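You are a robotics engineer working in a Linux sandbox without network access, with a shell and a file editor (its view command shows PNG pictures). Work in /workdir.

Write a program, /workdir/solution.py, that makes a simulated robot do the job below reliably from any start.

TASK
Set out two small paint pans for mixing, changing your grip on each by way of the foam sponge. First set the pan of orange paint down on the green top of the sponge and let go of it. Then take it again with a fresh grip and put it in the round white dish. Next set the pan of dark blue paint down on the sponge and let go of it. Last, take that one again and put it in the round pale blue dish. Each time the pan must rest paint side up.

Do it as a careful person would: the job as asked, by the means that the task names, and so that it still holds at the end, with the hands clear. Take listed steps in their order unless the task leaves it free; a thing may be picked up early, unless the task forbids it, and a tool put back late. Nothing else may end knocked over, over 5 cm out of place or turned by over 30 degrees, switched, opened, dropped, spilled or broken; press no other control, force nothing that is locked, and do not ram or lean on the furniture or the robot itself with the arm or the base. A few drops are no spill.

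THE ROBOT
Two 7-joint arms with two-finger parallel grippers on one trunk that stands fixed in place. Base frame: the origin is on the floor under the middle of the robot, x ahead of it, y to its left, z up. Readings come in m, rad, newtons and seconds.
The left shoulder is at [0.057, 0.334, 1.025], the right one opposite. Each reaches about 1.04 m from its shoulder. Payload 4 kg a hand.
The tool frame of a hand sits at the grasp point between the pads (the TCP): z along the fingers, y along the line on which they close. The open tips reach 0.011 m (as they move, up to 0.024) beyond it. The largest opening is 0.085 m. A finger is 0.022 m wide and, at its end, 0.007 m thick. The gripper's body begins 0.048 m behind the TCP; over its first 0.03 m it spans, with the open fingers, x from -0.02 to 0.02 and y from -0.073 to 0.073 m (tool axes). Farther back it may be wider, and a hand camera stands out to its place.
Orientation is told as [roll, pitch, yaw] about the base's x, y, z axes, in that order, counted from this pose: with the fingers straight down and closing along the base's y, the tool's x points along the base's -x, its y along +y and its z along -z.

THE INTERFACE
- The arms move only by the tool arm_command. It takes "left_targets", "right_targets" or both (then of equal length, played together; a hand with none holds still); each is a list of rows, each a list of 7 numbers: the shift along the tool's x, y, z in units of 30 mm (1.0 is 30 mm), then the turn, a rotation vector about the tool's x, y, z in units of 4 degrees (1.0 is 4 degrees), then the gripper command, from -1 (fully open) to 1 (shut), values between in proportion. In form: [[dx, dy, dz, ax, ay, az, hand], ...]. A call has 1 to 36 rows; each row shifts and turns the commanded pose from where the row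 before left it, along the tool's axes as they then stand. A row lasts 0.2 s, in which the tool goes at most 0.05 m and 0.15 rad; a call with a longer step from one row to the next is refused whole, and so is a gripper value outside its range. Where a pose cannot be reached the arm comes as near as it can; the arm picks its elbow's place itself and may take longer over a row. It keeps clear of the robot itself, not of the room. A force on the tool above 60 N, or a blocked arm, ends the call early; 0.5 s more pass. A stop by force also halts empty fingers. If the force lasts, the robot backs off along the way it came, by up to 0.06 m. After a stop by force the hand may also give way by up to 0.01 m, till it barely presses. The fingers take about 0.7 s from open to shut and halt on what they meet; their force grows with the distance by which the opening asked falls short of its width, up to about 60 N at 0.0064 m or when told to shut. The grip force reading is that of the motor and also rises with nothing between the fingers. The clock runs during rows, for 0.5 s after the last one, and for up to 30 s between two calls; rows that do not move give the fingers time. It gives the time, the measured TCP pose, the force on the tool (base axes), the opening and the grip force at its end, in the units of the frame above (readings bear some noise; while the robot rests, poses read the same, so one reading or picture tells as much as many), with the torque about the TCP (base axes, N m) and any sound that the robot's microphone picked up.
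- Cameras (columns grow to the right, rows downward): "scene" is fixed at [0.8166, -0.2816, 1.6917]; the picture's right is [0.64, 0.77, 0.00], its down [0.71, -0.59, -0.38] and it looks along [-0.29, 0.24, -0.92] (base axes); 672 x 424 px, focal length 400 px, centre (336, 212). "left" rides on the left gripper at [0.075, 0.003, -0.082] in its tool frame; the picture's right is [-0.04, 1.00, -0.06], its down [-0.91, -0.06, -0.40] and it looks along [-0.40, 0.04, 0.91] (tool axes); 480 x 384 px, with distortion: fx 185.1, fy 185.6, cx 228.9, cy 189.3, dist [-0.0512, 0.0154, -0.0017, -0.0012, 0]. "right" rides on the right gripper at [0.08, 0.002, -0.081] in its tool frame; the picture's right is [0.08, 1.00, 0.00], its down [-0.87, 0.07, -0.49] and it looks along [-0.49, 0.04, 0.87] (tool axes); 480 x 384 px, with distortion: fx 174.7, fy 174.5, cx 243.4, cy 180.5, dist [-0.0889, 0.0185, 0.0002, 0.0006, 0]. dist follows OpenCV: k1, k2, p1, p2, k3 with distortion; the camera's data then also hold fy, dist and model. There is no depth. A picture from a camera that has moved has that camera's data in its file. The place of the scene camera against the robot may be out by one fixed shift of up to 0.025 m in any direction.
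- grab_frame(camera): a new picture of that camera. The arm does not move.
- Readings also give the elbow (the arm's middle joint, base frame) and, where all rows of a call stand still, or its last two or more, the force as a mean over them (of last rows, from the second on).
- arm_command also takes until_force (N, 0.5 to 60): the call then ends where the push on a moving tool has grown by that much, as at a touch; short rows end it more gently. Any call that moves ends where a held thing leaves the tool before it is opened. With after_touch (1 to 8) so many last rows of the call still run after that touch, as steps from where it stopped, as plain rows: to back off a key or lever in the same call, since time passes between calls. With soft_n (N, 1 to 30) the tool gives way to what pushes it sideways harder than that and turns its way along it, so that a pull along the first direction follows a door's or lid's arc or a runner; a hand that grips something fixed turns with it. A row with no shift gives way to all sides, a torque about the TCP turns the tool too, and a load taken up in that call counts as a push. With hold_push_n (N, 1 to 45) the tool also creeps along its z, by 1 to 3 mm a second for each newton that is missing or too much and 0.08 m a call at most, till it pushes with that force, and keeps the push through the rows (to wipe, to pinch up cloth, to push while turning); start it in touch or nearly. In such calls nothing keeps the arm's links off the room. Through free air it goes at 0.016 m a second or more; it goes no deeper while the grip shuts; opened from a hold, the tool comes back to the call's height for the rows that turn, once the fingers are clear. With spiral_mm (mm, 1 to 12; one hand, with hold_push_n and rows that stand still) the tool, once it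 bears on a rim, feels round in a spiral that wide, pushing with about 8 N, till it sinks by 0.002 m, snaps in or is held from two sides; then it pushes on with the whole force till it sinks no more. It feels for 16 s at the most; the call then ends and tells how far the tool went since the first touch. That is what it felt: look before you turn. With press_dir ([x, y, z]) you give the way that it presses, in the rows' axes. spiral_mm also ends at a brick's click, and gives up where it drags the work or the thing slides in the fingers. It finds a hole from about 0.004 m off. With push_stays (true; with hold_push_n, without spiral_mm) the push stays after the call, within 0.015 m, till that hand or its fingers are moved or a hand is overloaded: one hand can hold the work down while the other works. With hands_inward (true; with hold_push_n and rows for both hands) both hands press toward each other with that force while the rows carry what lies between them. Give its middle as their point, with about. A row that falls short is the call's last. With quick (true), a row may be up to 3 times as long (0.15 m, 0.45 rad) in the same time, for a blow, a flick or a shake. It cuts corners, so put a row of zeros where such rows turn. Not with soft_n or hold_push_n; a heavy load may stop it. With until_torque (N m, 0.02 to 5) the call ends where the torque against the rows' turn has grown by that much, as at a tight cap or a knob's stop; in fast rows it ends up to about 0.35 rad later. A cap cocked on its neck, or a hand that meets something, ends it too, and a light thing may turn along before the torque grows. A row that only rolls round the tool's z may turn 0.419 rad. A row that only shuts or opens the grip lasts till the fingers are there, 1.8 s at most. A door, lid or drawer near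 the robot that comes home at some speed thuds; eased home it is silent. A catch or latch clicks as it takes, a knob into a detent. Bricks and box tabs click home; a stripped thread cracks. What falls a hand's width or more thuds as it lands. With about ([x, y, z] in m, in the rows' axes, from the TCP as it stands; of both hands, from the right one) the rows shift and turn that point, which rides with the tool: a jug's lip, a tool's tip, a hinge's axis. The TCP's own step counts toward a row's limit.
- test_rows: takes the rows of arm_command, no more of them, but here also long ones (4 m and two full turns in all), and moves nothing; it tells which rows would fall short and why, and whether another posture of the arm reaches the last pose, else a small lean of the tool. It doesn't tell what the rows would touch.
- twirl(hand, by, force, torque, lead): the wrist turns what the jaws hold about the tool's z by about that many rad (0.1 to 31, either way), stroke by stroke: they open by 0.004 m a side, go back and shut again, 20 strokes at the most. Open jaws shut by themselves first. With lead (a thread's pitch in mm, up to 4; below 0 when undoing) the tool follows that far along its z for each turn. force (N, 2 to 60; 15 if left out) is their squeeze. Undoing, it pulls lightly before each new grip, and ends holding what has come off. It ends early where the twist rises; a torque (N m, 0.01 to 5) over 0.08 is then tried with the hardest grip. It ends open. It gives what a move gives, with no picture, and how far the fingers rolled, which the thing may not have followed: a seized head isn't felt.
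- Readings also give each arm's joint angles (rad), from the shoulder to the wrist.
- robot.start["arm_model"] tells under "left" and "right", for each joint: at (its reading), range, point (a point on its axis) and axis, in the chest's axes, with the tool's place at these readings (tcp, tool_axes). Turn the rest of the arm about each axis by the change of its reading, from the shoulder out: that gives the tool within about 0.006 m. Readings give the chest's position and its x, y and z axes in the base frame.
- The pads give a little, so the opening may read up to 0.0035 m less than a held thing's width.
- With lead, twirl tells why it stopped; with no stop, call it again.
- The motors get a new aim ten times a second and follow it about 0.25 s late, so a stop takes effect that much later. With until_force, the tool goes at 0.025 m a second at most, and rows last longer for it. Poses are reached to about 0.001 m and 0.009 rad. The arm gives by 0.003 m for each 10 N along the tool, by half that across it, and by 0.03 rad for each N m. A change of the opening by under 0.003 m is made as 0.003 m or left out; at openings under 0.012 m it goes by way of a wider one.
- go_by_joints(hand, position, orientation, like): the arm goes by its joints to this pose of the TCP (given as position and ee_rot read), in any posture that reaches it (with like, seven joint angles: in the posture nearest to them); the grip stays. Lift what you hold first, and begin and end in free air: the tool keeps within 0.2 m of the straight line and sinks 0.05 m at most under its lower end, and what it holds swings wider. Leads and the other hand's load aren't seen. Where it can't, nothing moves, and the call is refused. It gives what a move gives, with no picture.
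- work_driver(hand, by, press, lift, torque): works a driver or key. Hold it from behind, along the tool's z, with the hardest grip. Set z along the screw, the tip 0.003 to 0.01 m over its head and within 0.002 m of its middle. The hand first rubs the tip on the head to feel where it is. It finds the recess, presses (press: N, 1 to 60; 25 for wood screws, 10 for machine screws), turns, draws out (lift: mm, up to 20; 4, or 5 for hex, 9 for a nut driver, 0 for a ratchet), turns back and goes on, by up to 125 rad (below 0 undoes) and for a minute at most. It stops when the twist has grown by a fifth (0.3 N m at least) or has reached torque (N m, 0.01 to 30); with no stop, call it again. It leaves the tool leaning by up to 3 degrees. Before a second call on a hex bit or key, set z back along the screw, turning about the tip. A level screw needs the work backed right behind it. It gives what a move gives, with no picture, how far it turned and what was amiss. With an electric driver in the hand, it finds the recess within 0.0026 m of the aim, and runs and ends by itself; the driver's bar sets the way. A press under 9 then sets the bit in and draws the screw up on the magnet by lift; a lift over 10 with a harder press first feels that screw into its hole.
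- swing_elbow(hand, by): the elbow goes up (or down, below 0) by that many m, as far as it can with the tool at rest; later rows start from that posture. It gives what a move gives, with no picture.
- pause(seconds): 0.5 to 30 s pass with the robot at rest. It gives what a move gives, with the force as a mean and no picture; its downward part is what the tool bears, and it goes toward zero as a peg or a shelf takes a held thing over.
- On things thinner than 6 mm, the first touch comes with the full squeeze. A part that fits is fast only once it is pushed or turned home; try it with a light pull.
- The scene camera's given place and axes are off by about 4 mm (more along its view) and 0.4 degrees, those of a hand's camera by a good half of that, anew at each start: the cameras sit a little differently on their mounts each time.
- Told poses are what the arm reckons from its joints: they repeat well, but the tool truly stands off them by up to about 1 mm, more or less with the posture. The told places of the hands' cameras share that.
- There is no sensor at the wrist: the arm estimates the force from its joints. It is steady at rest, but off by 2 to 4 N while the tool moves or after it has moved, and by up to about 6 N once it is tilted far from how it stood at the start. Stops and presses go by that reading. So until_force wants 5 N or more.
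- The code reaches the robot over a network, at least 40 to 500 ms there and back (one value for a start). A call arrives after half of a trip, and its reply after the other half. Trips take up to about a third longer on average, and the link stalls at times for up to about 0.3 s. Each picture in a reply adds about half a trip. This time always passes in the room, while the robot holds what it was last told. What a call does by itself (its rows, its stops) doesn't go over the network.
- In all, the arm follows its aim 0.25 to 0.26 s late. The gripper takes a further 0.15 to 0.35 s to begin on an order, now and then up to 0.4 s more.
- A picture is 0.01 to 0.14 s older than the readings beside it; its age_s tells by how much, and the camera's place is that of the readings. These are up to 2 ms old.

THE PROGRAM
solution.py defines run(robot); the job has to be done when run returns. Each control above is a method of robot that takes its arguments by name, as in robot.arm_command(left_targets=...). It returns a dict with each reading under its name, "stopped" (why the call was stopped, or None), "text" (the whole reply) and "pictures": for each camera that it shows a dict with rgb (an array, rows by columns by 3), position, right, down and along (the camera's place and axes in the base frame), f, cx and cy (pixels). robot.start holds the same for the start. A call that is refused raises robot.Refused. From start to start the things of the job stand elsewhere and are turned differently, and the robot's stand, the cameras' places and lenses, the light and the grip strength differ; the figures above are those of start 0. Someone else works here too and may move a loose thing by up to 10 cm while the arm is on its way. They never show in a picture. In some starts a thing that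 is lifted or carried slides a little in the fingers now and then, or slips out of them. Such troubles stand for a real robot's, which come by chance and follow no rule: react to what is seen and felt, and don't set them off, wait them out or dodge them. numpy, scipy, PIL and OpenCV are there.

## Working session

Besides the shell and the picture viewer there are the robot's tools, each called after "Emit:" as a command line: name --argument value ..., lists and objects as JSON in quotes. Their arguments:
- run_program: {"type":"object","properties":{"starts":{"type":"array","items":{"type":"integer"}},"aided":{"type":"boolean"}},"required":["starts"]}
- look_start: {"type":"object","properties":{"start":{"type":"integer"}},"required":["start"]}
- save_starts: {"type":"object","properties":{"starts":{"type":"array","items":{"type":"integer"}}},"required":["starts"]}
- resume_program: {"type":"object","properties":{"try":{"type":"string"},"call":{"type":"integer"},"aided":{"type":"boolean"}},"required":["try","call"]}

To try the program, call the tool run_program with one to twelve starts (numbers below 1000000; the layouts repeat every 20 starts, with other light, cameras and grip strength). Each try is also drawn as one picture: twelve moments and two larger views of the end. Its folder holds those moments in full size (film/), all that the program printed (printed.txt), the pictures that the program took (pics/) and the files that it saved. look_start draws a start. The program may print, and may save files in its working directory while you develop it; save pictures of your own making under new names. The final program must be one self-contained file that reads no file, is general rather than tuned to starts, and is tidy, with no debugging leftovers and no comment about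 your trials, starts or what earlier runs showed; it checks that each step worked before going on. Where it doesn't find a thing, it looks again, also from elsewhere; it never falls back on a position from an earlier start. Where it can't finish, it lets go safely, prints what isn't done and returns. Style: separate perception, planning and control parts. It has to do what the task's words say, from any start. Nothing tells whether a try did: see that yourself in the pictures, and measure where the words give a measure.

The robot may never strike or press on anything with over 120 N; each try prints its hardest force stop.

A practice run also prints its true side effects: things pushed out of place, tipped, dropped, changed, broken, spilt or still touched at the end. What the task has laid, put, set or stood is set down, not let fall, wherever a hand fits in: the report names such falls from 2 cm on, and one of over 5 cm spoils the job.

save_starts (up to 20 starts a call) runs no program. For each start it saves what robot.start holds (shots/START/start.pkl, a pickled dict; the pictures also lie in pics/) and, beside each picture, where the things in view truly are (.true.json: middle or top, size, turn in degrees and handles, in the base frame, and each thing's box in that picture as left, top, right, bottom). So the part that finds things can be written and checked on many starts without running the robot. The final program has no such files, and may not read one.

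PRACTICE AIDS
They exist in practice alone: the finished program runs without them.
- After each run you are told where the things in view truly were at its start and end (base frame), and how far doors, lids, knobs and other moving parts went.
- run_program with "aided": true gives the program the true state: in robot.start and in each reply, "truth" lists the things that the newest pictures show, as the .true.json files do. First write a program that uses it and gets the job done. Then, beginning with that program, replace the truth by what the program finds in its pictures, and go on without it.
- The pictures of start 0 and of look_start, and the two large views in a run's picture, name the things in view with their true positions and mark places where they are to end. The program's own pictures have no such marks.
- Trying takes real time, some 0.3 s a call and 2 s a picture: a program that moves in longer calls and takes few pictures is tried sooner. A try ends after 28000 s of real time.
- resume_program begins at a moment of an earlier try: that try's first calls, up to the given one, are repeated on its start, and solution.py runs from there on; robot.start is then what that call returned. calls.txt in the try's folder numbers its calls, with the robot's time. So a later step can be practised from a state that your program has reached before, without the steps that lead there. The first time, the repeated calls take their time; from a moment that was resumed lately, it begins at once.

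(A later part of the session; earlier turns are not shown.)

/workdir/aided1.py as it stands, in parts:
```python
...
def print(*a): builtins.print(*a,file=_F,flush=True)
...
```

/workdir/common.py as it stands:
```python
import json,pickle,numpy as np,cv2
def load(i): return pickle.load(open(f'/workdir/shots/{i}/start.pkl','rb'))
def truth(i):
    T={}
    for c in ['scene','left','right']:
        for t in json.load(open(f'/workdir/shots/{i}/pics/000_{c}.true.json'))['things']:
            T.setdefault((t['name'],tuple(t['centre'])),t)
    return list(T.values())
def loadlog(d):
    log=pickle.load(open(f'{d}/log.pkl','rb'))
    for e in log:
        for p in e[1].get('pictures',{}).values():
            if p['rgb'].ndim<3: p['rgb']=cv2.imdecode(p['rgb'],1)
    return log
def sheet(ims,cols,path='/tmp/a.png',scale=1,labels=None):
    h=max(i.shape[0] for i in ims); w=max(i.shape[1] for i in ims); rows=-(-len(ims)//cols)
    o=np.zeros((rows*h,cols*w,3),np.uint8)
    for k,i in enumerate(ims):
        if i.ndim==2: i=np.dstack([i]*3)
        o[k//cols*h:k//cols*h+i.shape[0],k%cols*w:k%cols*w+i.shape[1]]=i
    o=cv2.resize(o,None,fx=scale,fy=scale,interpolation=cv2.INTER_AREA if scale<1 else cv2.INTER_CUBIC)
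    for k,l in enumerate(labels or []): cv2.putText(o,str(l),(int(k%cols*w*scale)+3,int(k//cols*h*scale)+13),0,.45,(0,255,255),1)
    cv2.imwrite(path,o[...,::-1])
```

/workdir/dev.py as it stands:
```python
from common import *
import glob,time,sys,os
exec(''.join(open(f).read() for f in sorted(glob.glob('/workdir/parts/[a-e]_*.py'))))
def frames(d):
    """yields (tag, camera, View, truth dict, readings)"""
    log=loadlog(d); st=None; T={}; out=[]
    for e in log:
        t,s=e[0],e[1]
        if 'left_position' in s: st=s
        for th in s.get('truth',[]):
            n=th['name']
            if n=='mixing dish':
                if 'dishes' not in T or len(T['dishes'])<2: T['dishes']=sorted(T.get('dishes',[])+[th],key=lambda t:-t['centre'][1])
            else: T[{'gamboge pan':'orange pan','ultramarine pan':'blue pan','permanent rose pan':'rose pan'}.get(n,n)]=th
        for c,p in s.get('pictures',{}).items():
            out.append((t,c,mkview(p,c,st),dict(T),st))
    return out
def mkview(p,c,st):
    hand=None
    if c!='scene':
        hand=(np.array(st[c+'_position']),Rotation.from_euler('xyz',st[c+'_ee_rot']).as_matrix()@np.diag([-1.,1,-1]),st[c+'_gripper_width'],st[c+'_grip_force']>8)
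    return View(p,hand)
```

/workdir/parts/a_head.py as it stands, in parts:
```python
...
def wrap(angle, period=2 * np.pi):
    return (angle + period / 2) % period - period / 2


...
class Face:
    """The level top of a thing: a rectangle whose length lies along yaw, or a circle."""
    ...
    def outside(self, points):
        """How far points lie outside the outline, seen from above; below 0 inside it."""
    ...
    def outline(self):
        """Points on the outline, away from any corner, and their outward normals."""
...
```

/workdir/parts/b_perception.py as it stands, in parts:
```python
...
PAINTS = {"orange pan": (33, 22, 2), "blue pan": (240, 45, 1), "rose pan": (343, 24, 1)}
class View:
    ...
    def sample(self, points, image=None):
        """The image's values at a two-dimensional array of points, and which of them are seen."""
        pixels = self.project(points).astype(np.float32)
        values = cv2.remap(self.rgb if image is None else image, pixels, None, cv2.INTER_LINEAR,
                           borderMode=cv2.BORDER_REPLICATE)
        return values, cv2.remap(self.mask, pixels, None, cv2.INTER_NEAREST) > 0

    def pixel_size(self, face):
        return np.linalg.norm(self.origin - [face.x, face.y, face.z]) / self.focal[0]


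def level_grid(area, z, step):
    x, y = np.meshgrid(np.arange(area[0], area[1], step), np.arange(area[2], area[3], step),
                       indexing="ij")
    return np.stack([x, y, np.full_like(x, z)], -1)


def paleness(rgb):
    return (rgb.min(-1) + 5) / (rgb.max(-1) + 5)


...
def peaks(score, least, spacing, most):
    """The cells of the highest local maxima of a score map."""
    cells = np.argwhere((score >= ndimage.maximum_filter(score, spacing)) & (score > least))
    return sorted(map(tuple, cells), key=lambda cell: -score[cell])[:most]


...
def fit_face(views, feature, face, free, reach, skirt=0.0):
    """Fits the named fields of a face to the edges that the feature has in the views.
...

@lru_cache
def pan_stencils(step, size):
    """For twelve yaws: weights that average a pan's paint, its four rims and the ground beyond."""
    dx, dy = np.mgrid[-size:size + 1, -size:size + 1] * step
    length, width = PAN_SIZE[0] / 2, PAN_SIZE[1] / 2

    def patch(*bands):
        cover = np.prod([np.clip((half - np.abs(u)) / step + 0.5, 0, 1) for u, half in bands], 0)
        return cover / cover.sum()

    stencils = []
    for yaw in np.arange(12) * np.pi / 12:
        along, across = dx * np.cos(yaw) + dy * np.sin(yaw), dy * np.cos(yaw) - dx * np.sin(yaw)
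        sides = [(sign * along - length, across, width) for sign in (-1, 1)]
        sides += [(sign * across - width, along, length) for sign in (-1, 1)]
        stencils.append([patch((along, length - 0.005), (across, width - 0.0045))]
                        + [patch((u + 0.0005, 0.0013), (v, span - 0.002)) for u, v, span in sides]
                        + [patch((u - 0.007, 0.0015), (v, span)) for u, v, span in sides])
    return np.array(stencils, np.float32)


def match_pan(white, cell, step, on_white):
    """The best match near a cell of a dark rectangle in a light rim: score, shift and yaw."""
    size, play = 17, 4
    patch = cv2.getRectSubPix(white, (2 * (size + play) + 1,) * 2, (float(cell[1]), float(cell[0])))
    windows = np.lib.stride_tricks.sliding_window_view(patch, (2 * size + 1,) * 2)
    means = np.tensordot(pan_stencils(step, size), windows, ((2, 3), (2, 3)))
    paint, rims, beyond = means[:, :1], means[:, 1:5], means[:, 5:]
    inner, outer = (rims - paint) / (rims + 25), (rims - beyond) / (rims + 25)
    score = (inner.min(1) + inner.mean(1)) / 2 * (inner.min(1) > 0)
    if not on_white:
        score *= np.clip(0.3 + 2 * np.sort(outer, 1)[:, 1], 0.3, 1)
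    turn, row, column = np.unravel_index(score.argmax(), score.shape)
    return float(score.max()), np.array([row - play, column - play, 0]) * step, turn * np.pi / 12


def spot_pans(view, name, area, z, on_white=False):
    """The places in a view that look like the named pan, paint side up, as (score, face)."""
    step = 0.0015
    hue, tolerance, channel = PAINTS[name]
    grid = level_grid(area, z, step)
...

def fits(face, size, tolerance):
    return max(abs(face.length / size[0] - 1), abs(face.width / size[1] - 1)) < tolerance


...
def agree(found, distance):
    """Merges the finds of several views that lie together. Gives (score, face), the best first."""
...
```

```bash
cd /workdir && time python3 t3.py; ls runs/006_start9 runs/006_start9/* | head -60; cat runs/006_start9/out.txt | cut -c1-200 | head -60
```

```text
MISS runs/005_start0 pic low left orange pan
MISS runs/005_start0 pic low left orange pan
MISS runs/005_start0 pic low left orange pan
MISS runs/005_start0 pic low left blue pan
MISS runs/006_start1 pic low left orange pan
MISS runs/006_start10 pic low left blue pan
MISS runs/006_start10 pic low left blue pan
MISS runs/006_start6 pic low right blue pan
MISS runs/006_start9 pic low left blue pan
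MISS runs/006_start9 pic low left blue pan
high blue pan 23 [ 0.34  0.   -5.37 -1.13 -1.67 -2.73 -3.66] [ 0.5   0.    0.65  1.24 -0.1  -1.54 -1.81] [ 0.64  0.    3.22  3.56  1.45 -0.42 -0.46]
high orange pan 19 [ 0.38  0.   -4.28 -1.02 -1.04 -3.47 -4.37] [ 0.58  0.   -0.42  1.37 -0.28 -2.23 -2.36] [ 0.77  0.11  2.92  4.46  0.66 -0.98 -0.81]
hover blue pan 27 [ 0.2   0.   -4.47 -1.96 -1.06 -2.22 -2.51] [ 0.49  0.    0.68  0.81 -0.11 -0.86 -0.98] [ 0.66  0.    2.73  3.2   0.89 -0.05  0.11]
hover orange pan 28 [ 0.36  0.   -3.72 -1.64 -1.23 -2.17 -2.68] [ 0.69  0.    0.13  0.43 -0.23 -0.77 -1.15] [0.82 0.11 9.74 5.09 1.04 0.12 0.35]
low blue pan 21 [ 0.23  0.   -4.97 -0.64 -0.92 -2.3  -1.84] [ 0.46  0.    0.95  0.67 -0.03 -0.67 -0.74] [0.66 0.   3.45 3.1  1.32 1.36 0.21]
low orange pan 22 [ 0.49  0.   -2.96 -1.6  -0.93 -2.38 -1.73] [ 0.64  0.    0.03  0.38 -0.1  -0.36 -0.61] [0.78 0.18 5.42 4.55 0.96 1.48 0.7 ]
over dish 24 [ 0.57 -0.46 -1.52 -5.24] [ 0.61  1.53  0.55 -0.62] [0.65 4.11 2.71 3.4 ]
over sponge 24 [ 0.56  0.47 -3.44 -5.47 -3.32 -5.95  0.34] [ 0.92  0.56  1.66  0.6  -0.01 -0.03  0.35] [1.   0.69 5.76 3.46 2.42 5.43 0.37]
placed blue pan 24 [ 0.44  0.   -4.22 -1.47 -1.2  -2.2  -2.57] [ 0.59  0.    0.93  1.09 -0.1  -1.01 -0.99] [0.7  0.   2.66 2.91 0.89 0.03 0.19]
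placed dish 24 [ 0.65 -0.24 -1.68 -4.43] [ 0.78  1.14  0.76 -0.64] [0.8  3.74 2.72 3.84]
placed orange pan 24 [ 0.55  0.   -4.64 -1.61 -0.91 -2.54 -2.19] [ 0.72  0.    0.08  1.14  0.07 -1.04 -1.02] [ 0.83  0.18  3.44  2.74  1.67 -0.    0.57]
placed sponge 24 [ 0.43  0.72 -4.08 -2.2  -3.12 -5.27  0.34] [0.85 0.83 1.21 0.86 0.7  0.95 0.35] [1.   0.94 5.52 2.87 2.86 5.4  0.36]
slipped blue pan 1 [ 0.59  0.    1.24  1.77 -0.56 -1.09 -1.44] [ 0.59  0.    1.24  1.77 -0.56 -1.09 -1.44] [ 0.59  0.    1.24  1.77 -0.56 -1.09 -1.44]
slipped orange pan 1 [ 0.5   0.   -0.21 -1.79 -1.38 -0.83 -0.59] [ 0.5   0.   -0.21 -1.79 -1.38 -0.83 -0.59] [ 0.5   0.   -0.21 -1.79 -1.38 -0.83 -0.59]
runs/006_start9/calls.txt
runs/006_start9/film.png
runs/006_start9/log.pkl
runs/006_start9/out.txt
runs/006_start9/printed.txt
runs/006_start9/solution.py

runs/006_start9:
calls.txt
film
film.png
log.pkl
out.txt
pics
printed.txt
solution.py

runs/006_start9/film:
00_0s.png
01_6s.png
02_21s.png
03_33s.png
04_44s.png
05_59s.png
06_64s.png
07_74s.png
08_86s.png
09_99s.png
10_111s.png
11_115s.png

runs/006_start9/pics:
000_left.json
000_left.png
000_right.json
000_right.png
000_scene.json
000_scene.png
003_left.json
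003_left.png
004_right.json
004_right.png
005_scene.json
005_scene.png
007_left.json
007_left.png
009_left.json
009_left.png
011_left.json
011_left.png
017_left.json
017_left.png
020_left.json
020_left.png
026_left.json
026_left.png
030_right.json
030_right.png
032_right.json
032_right.png
survey left t 5.8 err [-0.1  0.   0.2  3.1  2. ] F [-1.3, -1.7, 0.8] w 0.0852 gf 0.1 None []
survey right t 5.8 err [ 0.5 -0.1 -0.4 -4.4 -2. ] F [0.2, 1.7, 0.9] w 0.0852 gf 0.0 None []
     gamboge pan [0.613, 0.242, 0.778] -88.0 0
PLAN gamboge pan sponge 1.6 left [8. 2. 0.] 0
high left t 8.0 err [-0.1  0.2 -0.3 -5.   1.4] F [0.1, -0.7, 0.8] w 0.0424 gf 0.1 None []
hover left t 9.3 err [-1.  -0.3 -0.5  2.  -5.6] F [-0.4, 0.9, 2.6] w 0.0424 gf 0.1 None []
low left t 10.9 err [ 0.6 -0.2 -0.6  1.3  5.4] F [0.1, -1.5, 1.0] w 0.0424 gf 0.7 None []
touch left t 14.6 err [-0.   0.6  7.2  2.   5.4] F [-0.2, -2.1, -0.2] w 0.0424 gf 0.0 stopped in row 14 (left hand): the force on the tool changed by as much as was asked; the commanded pose now lies 
TOUCH 0.00027219831763647395
level left t 15.4 err [-0.2  0.1 -0.  -8.  -8.6] F [-1.7, -1.1, -1.4] w 0.0424 gf 0.0 None []
grip left t 17.3 err  F [-1.7, -1.1, -1.4] w 0.0196 gf 26.7 None []
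     gamboge pan [0.613, 0.242, 0.778] -88.0 0
lift left t 18.8 err [ 0.4 -0.7  0.   0.6 -3.6] F [-0.5, -2.1, -1.7] w 0.0196 gf 26.6 None []
     gamboge pan [0.613, 0.242, 0.827] -88.0 1
carry left t 20.9 err [0.  0.5 0.8 4.2 3.4] F [1.7, -0.6, 0.5] w 0.0196 gf 26.3 None []
     gamboge pan [0.592, 0.085, 0.826] -90.0 1
lower left t 21.9 err [-0.3 -0.4 -1.   3.2  3.4] F [-1.0, 0.2, -0.1] w 0.0196 gf 27.2 None []
     gamboge pan [0.592, 0.084, 0.814] -90.0 1
set left t 23.5 err [ 0.2  0.1  0.5 -6.6  1.4] F [-0.9, -0.1, 2.2] w 0.0196 gf 26.9 None []
     gamboge pan [0.592, 0.085, 0.811] -90.0 1
SET sponge 0.0004923111399384172
open left t 24.7 err  F [0.0, -0.9, 0.5] w 0.0324 gf 0.0 None []
     gamboge pan [0.593, 0.085, 0.811] -90.0 0
rise left t 26.1 err [-0.   0.3 -0.1  1.3  3.4] F [0.6, -1.6, -3.2] w 0.0324 gf 0.1 None []
     gamboge pan [0.593, 0.085, 0.811] -90.0 0
     gamboge pan [0.593, 0.085, 0.811] -90.0 0
PLAN gamboge pan dish0 0.8 right [8. 0. 0.] 0
park left t 30.5 err [ 0.4 -1.1 -0.  -1.6  0. ] F [0.2, -1.4, -1.2] w 0.0324 gf 0.1 None []
high right t 33.3 err [-0.5  1.3 -0.4  0.6 -1.6] F [0.0, 1.5, 0.3] w 0.042 gf 0.1 None []
hover right t 34.6 err [ 0.5 -0.4  0.7  1.6  1.4] F [0.7, 1.2, 1.1] w 0.042 gf 0.1 None []
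low right t 36.2 err [-0.4 -0.1 -0.9  0.9 -1.6] F [-0.2, 1.0, 0.6] w 0.042 gf 0.1 None []
level right t 37.3 err [-0.1 -0.3  0.9  2.3  2.4] F [-0.2, 0.3, 0.9] w 0.042 gf 0.1 None []
grip right t 38.5 err  F [-0.5, 0.4, 0.6] w 0.0196 gf 24.7 None []
     gamboge pan [0.592, 0.085, 0.811] -90.0 0
lift right t 39.5 err [-0.4  0.3  0.1  2.9 -3.6] F [-0.3, 1.8, -0.7] w 0.0196 gf 25.0 None []
     gamboge pan [0.592, 0.085, 0.826] -90.0 1
carry right t 42.1 err [-0.5 -0.  -0.2 -3.2  0.4] F [-0.1, 1.3, 0.3] w 0.0196 gf 25.0 None []
     gamboge pan [0.667, -0.109, 0.825] -90.0 1
lower right t 43.6 err [ 0.2 -0.8 -1.1 -3.6  0.4] F [-0.6, 1.3, 0.4] w 0.0196 gf 25.8 None []
     gamboge pan [0.667, -0.109, 0.783] -90.0 1
set right t 45.8 err [ 0.7 -0.5  8.4 -3.6  0.4] F [-0.5, 1.5, 0.7] w 0.0196 gf 25.6 stopped in row 8 (right hand): the force on the tool changed by as much as was asked; the commanded pose now lies on
     gamboge pan [0.668, -0.108, 0.782] -90.0 1
SET dish0 0.003399841829810013
open right t 47.0 err  F [-0.7, 1.4, -0.2] w 0.0324 gf 0.4 None []
     gamboge pan [0.668, -0.109, 0.782] -90.0 0
rise right t 48.4 err [-0.8  0.6 -0.1  4.9  0.4] F [-1.6, 0.9, -0.2] w 0.0324 gf 0.2 None []
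     gamboge pan [0.668, -0.109, 0.782] -90.0 0
     ultramarine pan [0.667, 0.3, 0.778] 99.0 0
PLAN ultramarine pan sponge 1.6 left [8. 9. 0.] 2
park right t 52.2 err [-0.9 -1.2  0.3  0.8  2. ] F [-0.6, 1.2, -0.9] w 0.0324 gf 0.1 None []
high left t 55.0 err [-1.2  1.8  1.3  1.8  2.4] F [1.3, -1.7, -1.2] w 0.0424 gf 0.0 None []
hover left t 56.4 err [ 0.2 -0.4 -0.8 -6.  -1.6] F [-0.1, -0.5, 0.6] w 0.0424 gf 0.1 None []
low left t 58.7 err [-0.  -1.  -0.2  5.2 -1.6] F [0.4, -0.8, 0.6] w 0.0424 gf 0.0 None []
touch left t 62.0 err [ 0.6 -0.2  7.2 -0.5 -1.6] F [0.7, -0.8, 1.3] w 0.0424 gf 0.1 stopped in row 13 (left hand): the force on the tool changed by as much as was asked; the commanded pose now lies on
TOUCH 0.00032473800869292635
level left t 62.8 err [-0.3 -0.1 -0.2 -0.5  0.4] F [0.9, -0.4, -0.4] w 0.0424 gf 0.0 None []
grip left t 64.2 err  F [0.7, -0.3, -0.7] w 0.0196 gf 28.2 None []
     ultramarine pan [0.667, 0.3, 0.778] 99.0 0
lift left t 65.5 err [-0.2 -0.1  0.1  0.5  1.4] F [0.9, -0.4, -3.3] w 0.0156 gf 0.0 stopped in row 4 (left hand): the held thing left the tool; the commanded pose is now the measured one []
     ultramarine pan [0.666, 0.304, 0.778] 89.0 0
real	0m13.507s
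user	0m24.005s
sys	0m0.170s
```

View /workdir/start0/pics/000_scene.png

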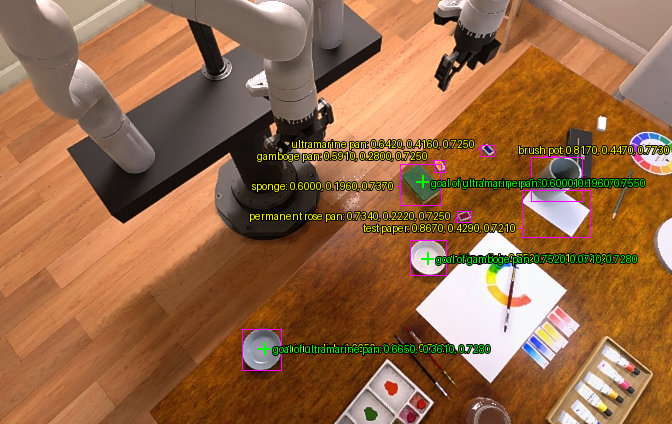

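```bash
cd /workdir && cat > t4.py <<'EOF'
from dev import *
ims=[];lab=[]
for d in sorted(glob.glob('runs/00[56]*')):
    F=frames(d); zt=F[0][3]['orange pan']['foot_top_z'][0]
    for tag,c,v,T,st in F[6:]:
        k=tag.split()[1]
        if k!='low': continue
        p=np.array(st[c+'_position'])
        n=min(['orange pan','blue pan'],key=lambda n:np.linalg.norm(p[:2]-T[n]['centre'][:2])); t=T[n]; x,y,_=t['centre']
        f=agree(spot_pans(v,n,(x-.13,x+.13,y-.13,y+.13),t['foot_top_z'][1],False),.01)
        if not f:
            ims.append((v.rgb*(.7+.3*v.mask[...,None])+(1-v.mask[...,None])*np.array([0,0,70])).astype(np.uint8)[120:,100:380]); lab.append(d[-7:]+n+' %.0f'%(1e3*np.linalg.norm(p[:2]-[x,y]))+' w%.3f'%st[c+'_gripper_width'])
sheet(ims,4,'/tmp/a.png',1.4,lab)
EOF
python3 t4.py
```

```text
(no output)
```

View /tmp/a.png

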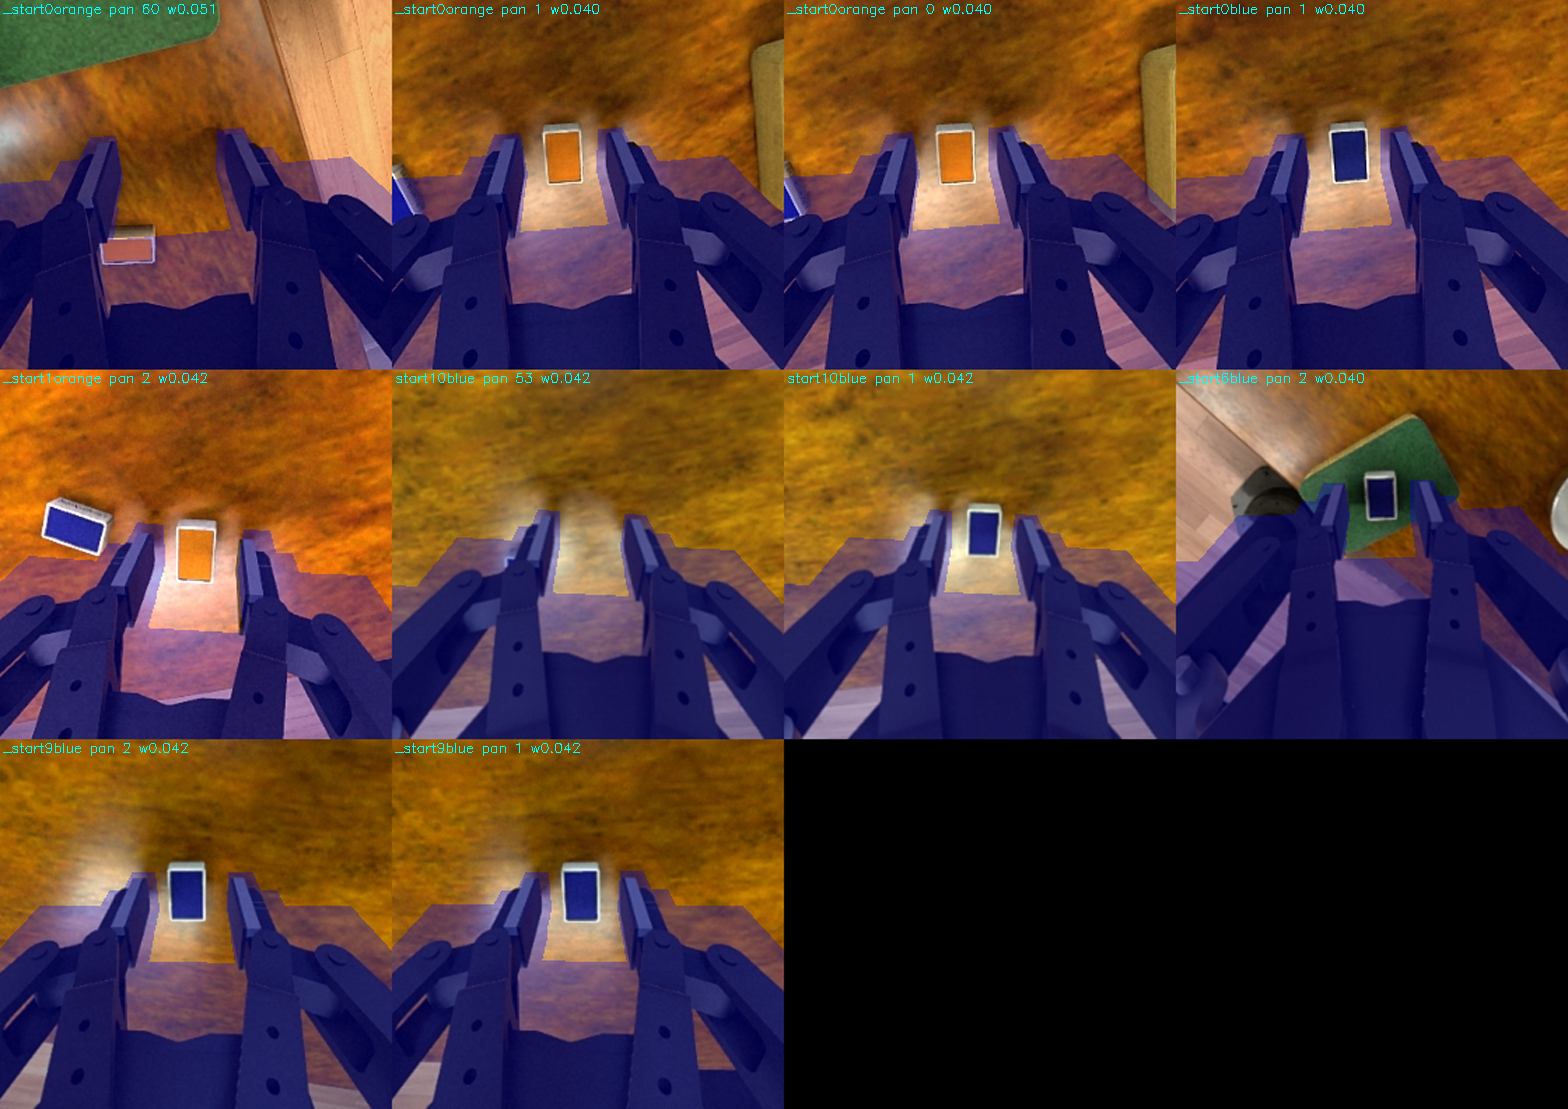

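```bash
cd /workdir && cat > t4.py <<'EOF'
from dev import *
ims=[];lab=[]
for d in sorted(glob.glob('runs/00[56]*')):
    F=frames(d); zt=F[0][3]['orange pan']['foot_top_z'][0]
    for tag,c,view,T,st in F[6:]:
        k=tag.split()[1]
        if k!='low': continue
        p=np.array(st[c+'_position'])
        name=n=min(['orange pan','blue pan'],key=lambda n:np.linalg.norm(p[:2]-T[n]['centre'][:2])); t=T[n]; x,y,_=t['centre']
        area=(x-.13,x+.13,y-.13,y+.13); z=t['foot_top_z'][1]
        f=agree(spot_pans(view,n,area,z,False),.01)
        if not f:
            step = 0.0015
            hue, tolerance, channel = PAINTS[name]
            grid = level_grid(area, z, step)
            rgb, seen = view.sample(grid)
            hsv = cv2.cvtColor(cv2.GaussianBlur(rgb / 255, (0, 0), 1.5), cv2.COLOR_RGB2HSV)
            coloured = (np.abs(wrap(hsv[..., 0] - hue, 360)) < tolerance) & (hsv[..., 1] > 0.22) & seen
            white = np.ascontiguousarray(rgb[..., channel])
            filled = cv2.morphologyEx(white, cv2.MORPH_CLOSE,cv2.getStructuringElement(cv2.MORPH_ELLIPSE, (17, 17)))
            enclosed = cv2.GaussianBlur((filled - white) / (filled + 25) * coloured, (0, 0), 3)
            print(d[-7:],n,hsv[87,87],enclosed[87,87])
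            for cell in peaks(enclosed * coloured, 0.08, 9, 80):
                if np.linalg.norm(grid[cell][:2]-[x,y])>.02: continue
                score, shift, yaw = match_pan(white, cell, step, False)
                paint = Face(*(grid[cell] + shift), yaw, *(np.array(PAN_SIZE[:2]) - 2 * PAN_RIM))
                paint, on_edge, share = fit_face([view], lambda image: -image[..., channel], paint,("x", "y", "yaw", "length", "width"), 0.0025)
                print('   ',np.round(1e3*(grid[cell][:2]-[x,y])),round(score,2),shift,on_edge,share,round(paint.length,4),round(paint.width,4))
EOF
python3 t4.py
```

```text
_start0 orange pan [29.480036    0.92623985  0.9868541 ] 8.670125e-05
_start0 orange pan [28.856129   0.9077836  0.8064762] 0.7087373
    [ 0. -1.] 0.38 [0.0045 0.     0.    ] 0.5416666666666666 0.75 0.0256 0.0189
_start0 orange pan [28.976868    0.9020021   0.83756196] 0.66637
    [ 2. -2.] 0.36 [0.0015 0.0015 0.    ] 0.5416666666666666 0.75 0.0256 0.0178
_start0 blue pan [236.60423     0.7412981   0.3922056] 0.6568884
    [ 2. -2.] 0.41 [0.003  0.0015 0.    ] 0.0 0.75 0.0264 0.0164
_start1 orange pan [29.465586    0.8826795   0.90091425] 0.6842917
    [2. 2.] 0.42 [ 0.0015 -0.0015  0.    ] 0.46875 1.0 0.0215 0.0166
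start10 blue pan [53.664707    0.22365935  0.15368599] 0.0
start10 blue pan [238.51959      0.74584216   0.46026182] 0.7049367
    [ 3. -1.] 0.41 [0.003 0.    0.   ] 0.75 1.0 0.0173 0.016
_start6 blue pan [2.3940962e+02 8.4712577e-01 2.2842786e-01] 0.6154742
    [5. 2.] 0.44 [0. 0. 0.] 0.75 1.0 0.0291 0.0141
_start9 blue pan [235.99738      0.80618745   0.4913345 ] 0.689854
    [3. 2.] 0.32 [0.0015 0.0045 0.    ] 0.5833333333333334 0.75 0.0269 0.0188
_start9 blue pan [235.94641     0.80083     0.4707406] 0.70894736
    [2. 2.] 0.36 [0.0045 0.     0.    ] 0.0 0.75 0.0274 0.0164
```

```bash
cd /workdir && sed -i 's/("x", "y", "yaw", "length", "width"), 0.0025)/("x", "y", "yaw", "length", "width"), 0.005)/' parts/b_perception.py && cat > t5.py <<'EOF'
from dev import *
from multiprocessing import Pool
cv2.setNumThreads(1)
def one(d):
    out=[]
    F=frames(d); zt=F[0][3]['orange pan']['foot_top_z'][0]
    for i,(tag,c,v,T,st) in enumerate(F):
        k=tag.split()[1] if ' ' in tag else tag
        if k in('held','over') : continue
        for n in ['orange pan','blue pan']:
            t=T[n]; x,y,_=t['centre']
            if t['foot_top_z'][0]>zt+.002: continue
            fs=spot_pans(v,n,WORK_AREA,zt+.009,False); hit=False
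            for s,f in fs:
                ok=np.hypot(f.x-x,f.y-y)<(.04 if c=='scene' else .02); hit|=ok
                out.append((ok,s,n,d[-7:],k,c,f,v.sample(level_grid(f.area(.04),f.z,.0006))[0][:133,:133].astype(np.uint8),v.pixel_size(f)))
    return out
if __name__=='__main__':
    R=sum(Pool(4).map(one,sorted(glob.glob('runs/00[56]*'))),[])
    pickle.dump([r[:6]+r[7:] for r in R],open('/tmp/R.pkl','wb'))
    bad=sorted([r for r in R if not r[0]],key=lambda r:-r[1]); good=sorted([r for r in R if r[0]],key=lambda r:r[1])
    print(len(bad),len(good))
    L=bad[:48]+good[:36]
    sheet([r[7] for r in L],12,'/tmp/a.png',1,['%s%.2f %s %.1f'%('+' if r[0] else '-',r[1],r[2][0],r[8]*1e3) for r in L])
EOF
nproc; time OMP_NUM_THREADS=1 python3 t5.py; python3 t3.py | grep -E "MISS|low"
```

```text
2
141 241
MISS runs/005_start0 pic low left orange pan
MISS runs/005_start0 pic low left orange pan
MISS runs/005_start0 pic low left orange pan
MISS runs/005_start0 pic low left blue pan
MISS runs/006_start1 pic low left orange pan
MISS runs/006_start10 pic low left blue pan
MISS runs/006_start10 pic low left blue pan
MISS runs/006_start6 pic low right blue pan
MISS runs/006_start9 pic low left blue pan
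MISS runs/006_start9 pic low left blue pan
low blue pan 21 [ 0.23  0.   -4.99 -0.62 -0.88 -2.28 -1.87] [ 0.46  0.    0.96  0.68 -0.3  -0.7  -0.74] [0.66 0.   3.46 2.99 1.34 1.42 0.19]
low orange pan 22 [ 0.49  0.   -2.96 -1.58 -1.08 -2.35 -1.79] [ 0.64  0.    0.03  0.39 -0.12 -0.38 -0.63] [0.78 0.15 5.37 4.56 0.9  1.51 0.64]
real	0m19.002s
user	0m32.876s
sys	0m2.781s
```

View /tmp/a.png

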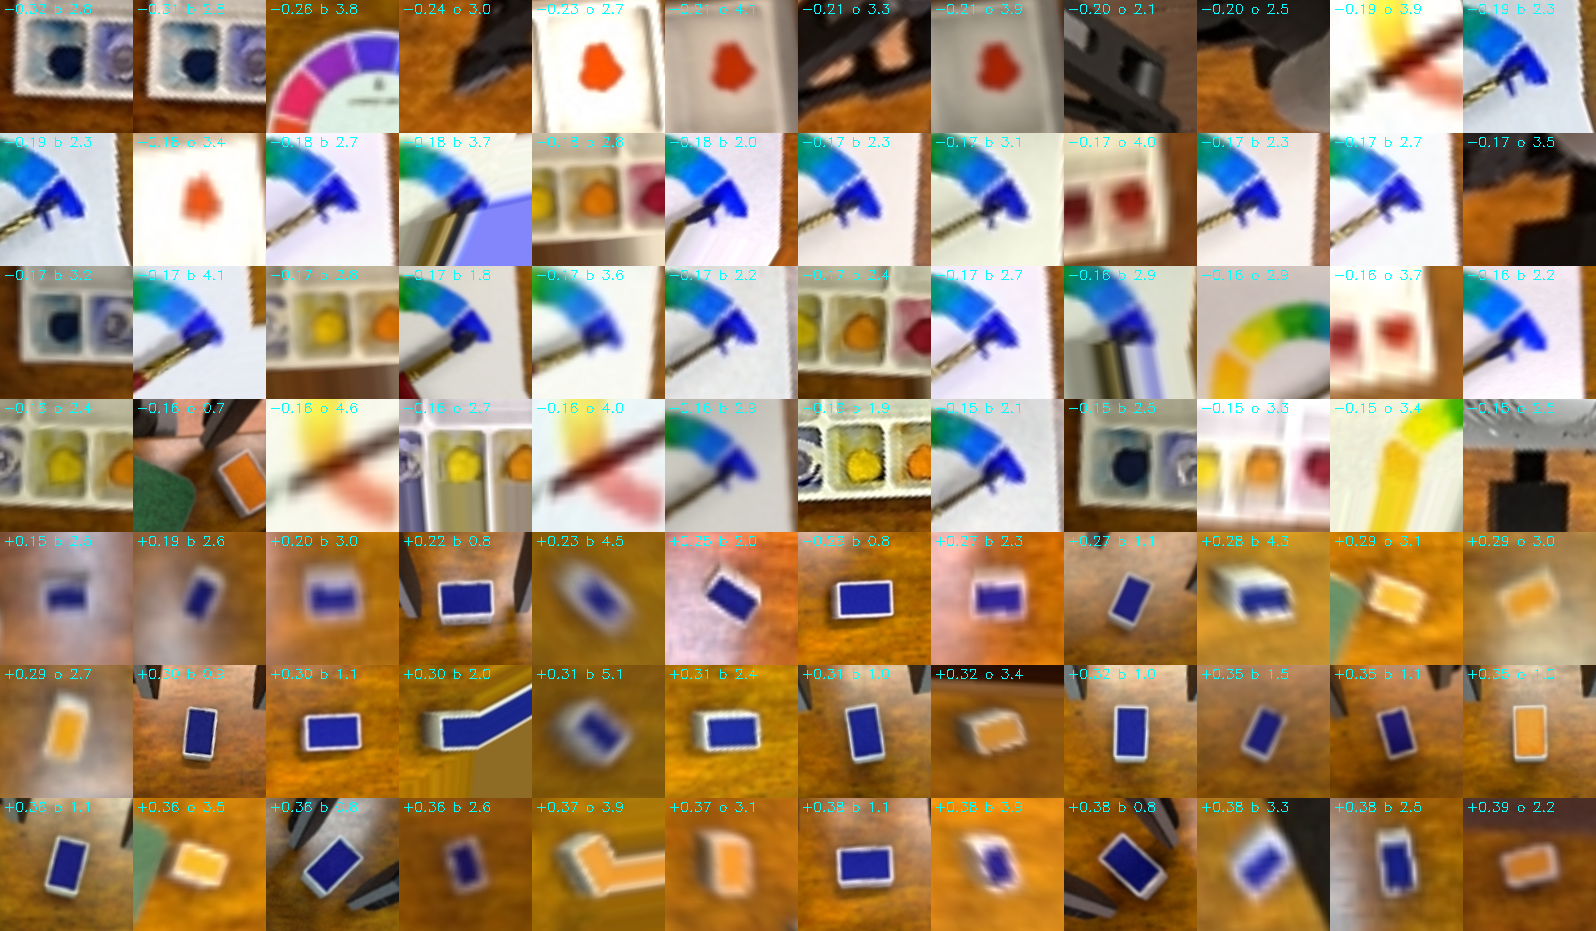

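```bash
cd /workdir && cat > t4.py <<'EOF'
from dev import *
import dev
np.set_printoptions(precision=2,suppress=True,linewidth=220)
ls=dev.least_squares
def spy(f,x0,**k):
    r=ls(f,x0,**k); print('r0',f(x0)[:-5]); print('r1',r.fun[:-5],r.status,r.nfev,1e3*(r.x-x0)); return r
for d in ['runs/006_start1','runs/006_start9']:
    F=frames(d); zt=F[0][3]['orange pan']['foot_top_z'][0]
    for tag,c,view,T,st in F[6:]:
        k=tag.split()[1]
        if k!='low': continue
        p=np.array(st[c+'_position'])
        name=n=min(['orange pan','blue pan'],key=lambda n:np.linalg.norm(p[:2]-T[n]['centre'][:2])); t=T[n]; x,y,_=t['centre']
        area=(x-.13,x+.13,y-.13,y+.13); z=t['foot_top_z'][1]
        if not spot_pans(view,n,area,z,False):
            dev.least_squares=spy; print(d,t['yaw']); spot_pans(view,n,area,z,False); dev.least_squares=ls; break
EOF
python3 t4.py
```

```text
runs/006_start1 -108.0
r0 [-0.5   0.   -0.    0.   -0.   -0.   -0.   -4.   -4.02 -0.   -0.    0.    0.   -0.   -0.    0.   -5.25  2.5   1.5   0.75  0.25 -0.5  -1.5 ]
r1 [-0.23  0.   -0.    0.   -0.    0.    0.    0.22  0.01 -0.   -0.    0.    0.   -0.   -0.    0.   -7.63  0.59  0.17 -0.02  0.05 -0.13 -0.56] 2 7 [  1.05  -0.41 150.7    0.    -1.  ]
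r0 [-3.79 -4.5  -4.75  0.   -0.    0.    0.   -0.    0.   -0.   -0.   -0.    0.   -0.   -0.   -0.   -0.   -0.   -0.    0.   -1.    0.5   0.25  0.25 -0.   -0.5  -0.75]
r1 [ 0.4   0.41  0.17  0.   -0.    0.    0.   -0.    0.   -0.   -0.    0.    0.    0.    0.    0.    0.    0.    0.    0.   -1.04  0.48  0.25  0.27  0.04 -0.44 -0.67] 0 15 [ 0.    0.02  5.26 -6.86 -0.01]
r0 [-0.    0.   -0.25 -0.25 -0.25 -0.5  -0.5  -0.5  -0.    0.    0.    0.   -0.    0.    0.   -0.   -0.   -0.   -0.   -0.    0.   -0.    0.   -0.   -1.75  0.5   0.25  0.25  0.25  0.25 -0.   -0.25]
r1 [ 0.07  0.13 -0.06  0.    0.06 -0.13 -0.07 -0.01 -0.    0.    0.    0.   -0.    0.    0.   -0.   -0.   -0.   -0.   -0.    0.   -0.    0.   -0.   -2.22  0.11 -0.06  0.02  0.1   0.18  0.01 -0.15] 2 6 [ 0.04 -0.18 29.04 -0.08  0.05]
r0 [ 4.    0.5  -2.   -0.75  0.25 -1.75 -2.   -0.5  -4.   -1.    1.25  1.   -0.75  0.75  0.25  2.    1.75 -3.25  4.75  3.75 -0.5  -0.5  -4.25 -3.    0.  ]
r1 [ 3.32 -0.15 -0.34  0.96  2.02  0.07 -0.12  1.43 -2.01 -0.36  0.18 -0.04 -1.75 -0.22 -0.69  1.1   0.88 -2.99  5.06  4.12 -0.07 -0.02 -3.71 -2.41  0.65] 2 15 [ 0.78  0.19 24.76  1.78 -2.6 ]
r0 [-0.25 -0.25 -0.25  1.    2.   -0.5  -1.   -0.75 -2.    0.25  0.25 -1.75 -0.25 -0.5  -0.75  1.    0.25 -0.75  0.   -0.   -0.    0.   -0.   -2.5   1.  ]
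r1 [-0.02  0.02  0.07  1.4   2.49  0.07 -0.35 -0.02 -1.18  0.21  0.25 -1.71 -0.17 -0.38 -0.59  1.19  0.48 -0.9  -0.   -0.    0.1   0.18 -0.   -2.15  1.43] 2 10 [ 0.27 -0.01 34.34 -0.55 -0.78]
r0 [-0.    1.5   1.5   0.25  1.5   2.25 -0.25 -1.25 -0.25 -1.25 -0.   -1.75  1.   -0.25 -0.5   1.25  1.    0.25 -1.   -0.    0.   -0.    0.25  0.   -2.25  1.5 ]
r1 [-1.36  0.15  0.15  0.4   1.66  2.43 -0.06 -1.04 -0.03 -1.02 -0.22 -1.96  0.79 -0.45 -0.69  1.06  0.82  0.08 -1.02 -0.    0.    0.02  0.29  0.   -2.18  1.58] 2 11 [-0.29  0.59  5.91  1.76 -0.25]
r0 [ 0.    0.   -1.5  -2.5  -3.5  -3.75 -3.   -1.75 -5.   -6.75 -4.5  -2.25 -0.  ]
r1 [ 0.    0.    1.83  0.77 -0.29 -0.6   0.08  1.27 -0.32 -2.17 -0.03  2.12 -0.  ] 0 15 [ -2.17  -1.96 -29.15  -0.58  -2.35]
runs/006_start9 99.0
r0 [-1.25  0.    0.    0.   -0.   -0.   -0.    3.25 -3.25 -2.5  -1.75 -1.   -0.25  0.5   0.5  -3.69 -3.   -1.75 -0.5   1.    1.25 -4.75  0.  ]
r1 [ 3.32  0.    0.    0.   -0.   -0.   -0.   -0.15 -0.12 -0.07 -0.02  0.02  0.07  0.12 -0.39 -0.07  0.05  0.13  0.21  0.53 -0.34 -7.12  0.  ] 2 13 [   0.41    1.07 -328.39   -0.49   -0.62]
r0 [-0.   -0.    0.    0.    0.   -0.    0.   -0.   -0.25 -0.25 -0.25 -0.25 -0.25 -0.   -0.   -0.    0.   -0.    0.25  0.25  0.5  -0.25  0.    0.  ]
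r1 [-0.   -0.    0.    0.    0.   -0.    0.   -0.    0.   -0.02 -0.05 -0.08 -0.11  0.11  0.09  0.06 -0.03 -0.08  0.13  0.08  0.28 -0.52  0.    0.  ] 4 5 [  0.1    0.11 -14.09  -0.05   0.06]
r0 [ 0.   -0.   -0.    0.    0.    0.    0.   -0.   -0.   -0.   -0.   -0.   -0.   -0.   -0.    0.25 -0.25 -0.   -0.    0.25  0.25 -0.5   0.    0.  ]
r1 [ 0.   -0.   -0.    0.    0.    0.   -0.   -0.    0.02  0.   -0.01 -0.02 -0.04 -0.05 -0.07  0.17 -0.18  0.05  0.03  0.25  0.23 -0.55  0.    0.  ] 2 4 [ 0.01 -0.02 -7.06  0.01  0.  ]
```

```bash
cd /workdir && python3 - <<'EOF'
s=open('parts/b_perception.py').read()
a=s.index('@lru_cache'); b=s.index('def fits(')
new='''@lru_cache
def pan_stencils(step, size):
    """For twelve yaws: the weights that average a pan's paint and each of its four rims."""
    dx, dy = np.mgrid[-size:size + 1, -size:size + 1] * step
    length, width = PAN_SIZE[0] / 2, PAN_SIZE[1] / 2

    def patch(*bands):
        cover = np.prod([np.clip((half - np.abs(u)) / step + 0.5, 0, 1) for u, half in bands], 0)
        return cover / cover.sum()

    stencils = []
    for yaw in np.arange(12) * np.pi / 12:
        along, across = dx * np.cos(yaw) + dy * np.sin(yaw), dy * np.cos(yaw) - dx * np.sin(yaw)
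        sides = [(sign * along - length, across, width) for sign in (-1, 1)]
        sides += [(sign * across - width, along, length) for sign in (-1, 1)]
        stencils.append([patch((along, length - 0.005), (across, width - 0.0045))]
                        + [patch((u + 0.0005, 0.0013), (v, span - 0.002)) for u, v, span in sides])
    return np.array(stencils, np.float32)


def match_pan(white, cell, step):
    """The best match near a cell of a dark rectangle in a light rim: contrast, shift and yaw."""
    size, play = 13, 4
    patch = cv2.getRectSubPix(white, (2 * (size + play) + 1,) * 2, (float(cell[1]), float(cell[0])))
    windows = np.lib.stride_tricks.sliding_window_view(patch, (2 * size + 1,) * 2)
    means = np.tensordot(pan_stencils(step, size), windows, ((2, 3), (2, 3)))
    rims = (means[:, 1:] - means[:, :1]) / (means[:, 1:] + 25)
    contrast = (rims.min(1) + rims.mean(1)) / 2 * (rims.min(1) > 0)
    turn, row, column = np.unravel_index(contrast.argmax(), contrast.shape)
    return float(contrast.max()), np.array([row - play, column - play, 0]) * step, turn * np.pi / 12


def spot_pans(view, name, area, z, on_white=False):
    """The places in a view that look like the named pan, paint side up, as (score, face).

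    Unless the pan is expected on white, a pale ground lowers the score: paint on paper or on a
    palette looks much like a pan from afar.
    """
    step = 0.0015
    hue, tolerance, channel = PAINTS[name]
    grid = level_grid(area, z, step)
    rgb, seen = view.sample(grid)
    hsv = cv2.cvtColor(cv2.GaussianBlur(rgb / 255, (0, 0), 1.5), cv2.COLOR_RGB2HSV)
    coloured = (np.abs(wrap(hsv[..., 0] - hue, 360)) < tolerance) & (hsv[..., 1] > 0.22) & seen
    white = np.ascontiguousarray(rgb[..., channel])
    filled = cv2.morphologyEx(white, cv2.MORPH_CLOSE,
                              cv2.getStructuringElement(cv2.MORPH_ELLIPSE, (17, 17)))
    enclosed = cv2.GaussianBlur((filled - white) / (filled + 25) * coloured, (0, 0), 3)
    found = []
    for cell in peaks(enclosed * coloured, 0.08, 9, 80):
        contrast, shift, yaw = match_pan(white, cell, step)
        if contrast < 0.2:
            continue
        paint = Face(*(grid[cell] + shift), yaw, *(np.array(PAN_SIZE[:2]) - 2 * PAN_RIM))
        paint, on_edge, share = fit_face([view], lambda image: -image[..., channel], paint,
                                         ("x", "y", "yaw", "length", "width"), 0.004)
        pan = replace(paint, length=paint.length + 2 * PAN_RIM, width=paint.width + 2 * PAN_RIM)
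        if on_edge < 0.8 or share < 0.6 or not fits(pan, PAN_SIZE, 0.3):
            continue
        rim = view.sample(pan.outline()[0][None])[0].max(-1)
        if np.percentile(rim, 25) > 0.5 * rgb[cell].max():
            near = level_grid(pan.area(0.04), z, 0.002)
            ground = view.sample(near)[0][np.abs(pan.outside(near) - 0.014) < 0.007]
            plain = 1 if on_white else np.mean(paleness(ground) < 0.75)
            found.append((contrast * on_edge * (0.25 + 0.75 * plain ** 3), pan))
    return [(score, pan) for score, pan in found
            if not any(other > score and pan.gap(rival) < 0.01 for other, rival in found)]


'''
open('parts/b_perception.py','w').write(s[:a]+new+s[b:])
EOF
sed -i 's/Pool(4)/Pool(2)/' t5.py; time OMP_NUM_THREADS=1 python3 t5.py; python3 t3.py | grep -E "MISS|pan"
```

```text
356 250
MISS runs/006_start10 pic low left blue pan
MISS runs/006_start6 pic low right blue pan
high blue pan 23 [ 0.57  0.   -5.36 -1.13 -1.57 -2.84 -3.67] [ 0.61  0.    0.66  1.18 -0.14 -1.38 -1.73] [ 0.66  0.    3.28  3.57  1.43 -0.42 -0.46]
high orange pan 19 [ 0.38  0.   -4.28 -1.02 -0.89 -3.61 -4.58] [ 0.58  0.   -0.41  1.36 -0.29 -2.23 -2.4 ] [ 0.77  0.26  2.91  4.46  1.08 -0.95 -0.81]
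hover blue pan 27 [ 0.45  0.   -4.47 -1.93 -1.06 -2.3  -2.54] [ 0.62  0.    0.73  0.81  0.09 -0.86 -1.01] [0.65 0.   2.7  3.17 1.09 0.01 0.1 ]
hover orange pan 28 [ 0.39  0.   -3.72 -1.63 -1.31 -2.28 -2.7 ] [ 0.66  0.    0.12  0.39 -0.28 -0.74 -1.13] [0.81 0.21 9.74 5.09 1.04 0.17 0.38]
low blue pan 25 [ 0.26  0.   -4.98 -1.93 -0.88 -2.28 -1.82] [ 0.48  0.    0.78  0.72 -0.07 -0.5  -0.6 ] [0.67 0.   3.46 2.99 1.44 1.39 0.47]
low orange pan 26 [   0.12    0.     -2.96 -100.05  -83.38   -2.51   -3.35] [ 0.57  0.   -0.01  0.35 -0.12 -0.16 -0.62] [ 0.67  0.43 78.31  4.55  0.95  1.55  0.68]
placed blue pan 24 [ 0.44  0.   -4.22 -1.47 -1.11 -2.22 -2.57] [ 0.61  0.    0.94  1.12 -0.14 -1.04 -0.99] [0.7  0.   2.66 2.92 0.91 0.03 0.18]
placed orange pan 24 [ 0.42  0.   -4.64 -1.61 -1.2  -2.55 -2.34] [ 0.7   0.    0.05  1.12 -0.1  -1.05 -1.08] [ 0.83  0.25  3.46  2.71  1.88 -0.    0.52]
slipped blue pan 1 [ 0.63  0.    1.24  1.74 -0.34 -1.09 -1.49] [ 0.63  0.    1.24  1.74 -0.34 -1.09 -1.49] [ 0.63  0.    1.24  1.74 -0.34 -1.09 -1.49]
slipped orange pan 1 [ 0.5   0.   -0.23 -1.79 -1.1  -0.88 -0.54] [ 0.5   0.   -0.23 -1.79 -1.1  -0.88 -0.54] [ 0.5   0.   -0.23 -1.79 -1.1  -0.88 -0.54]
real	0m24.306s
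user	0m43.502s
sys	0m2.825s
```

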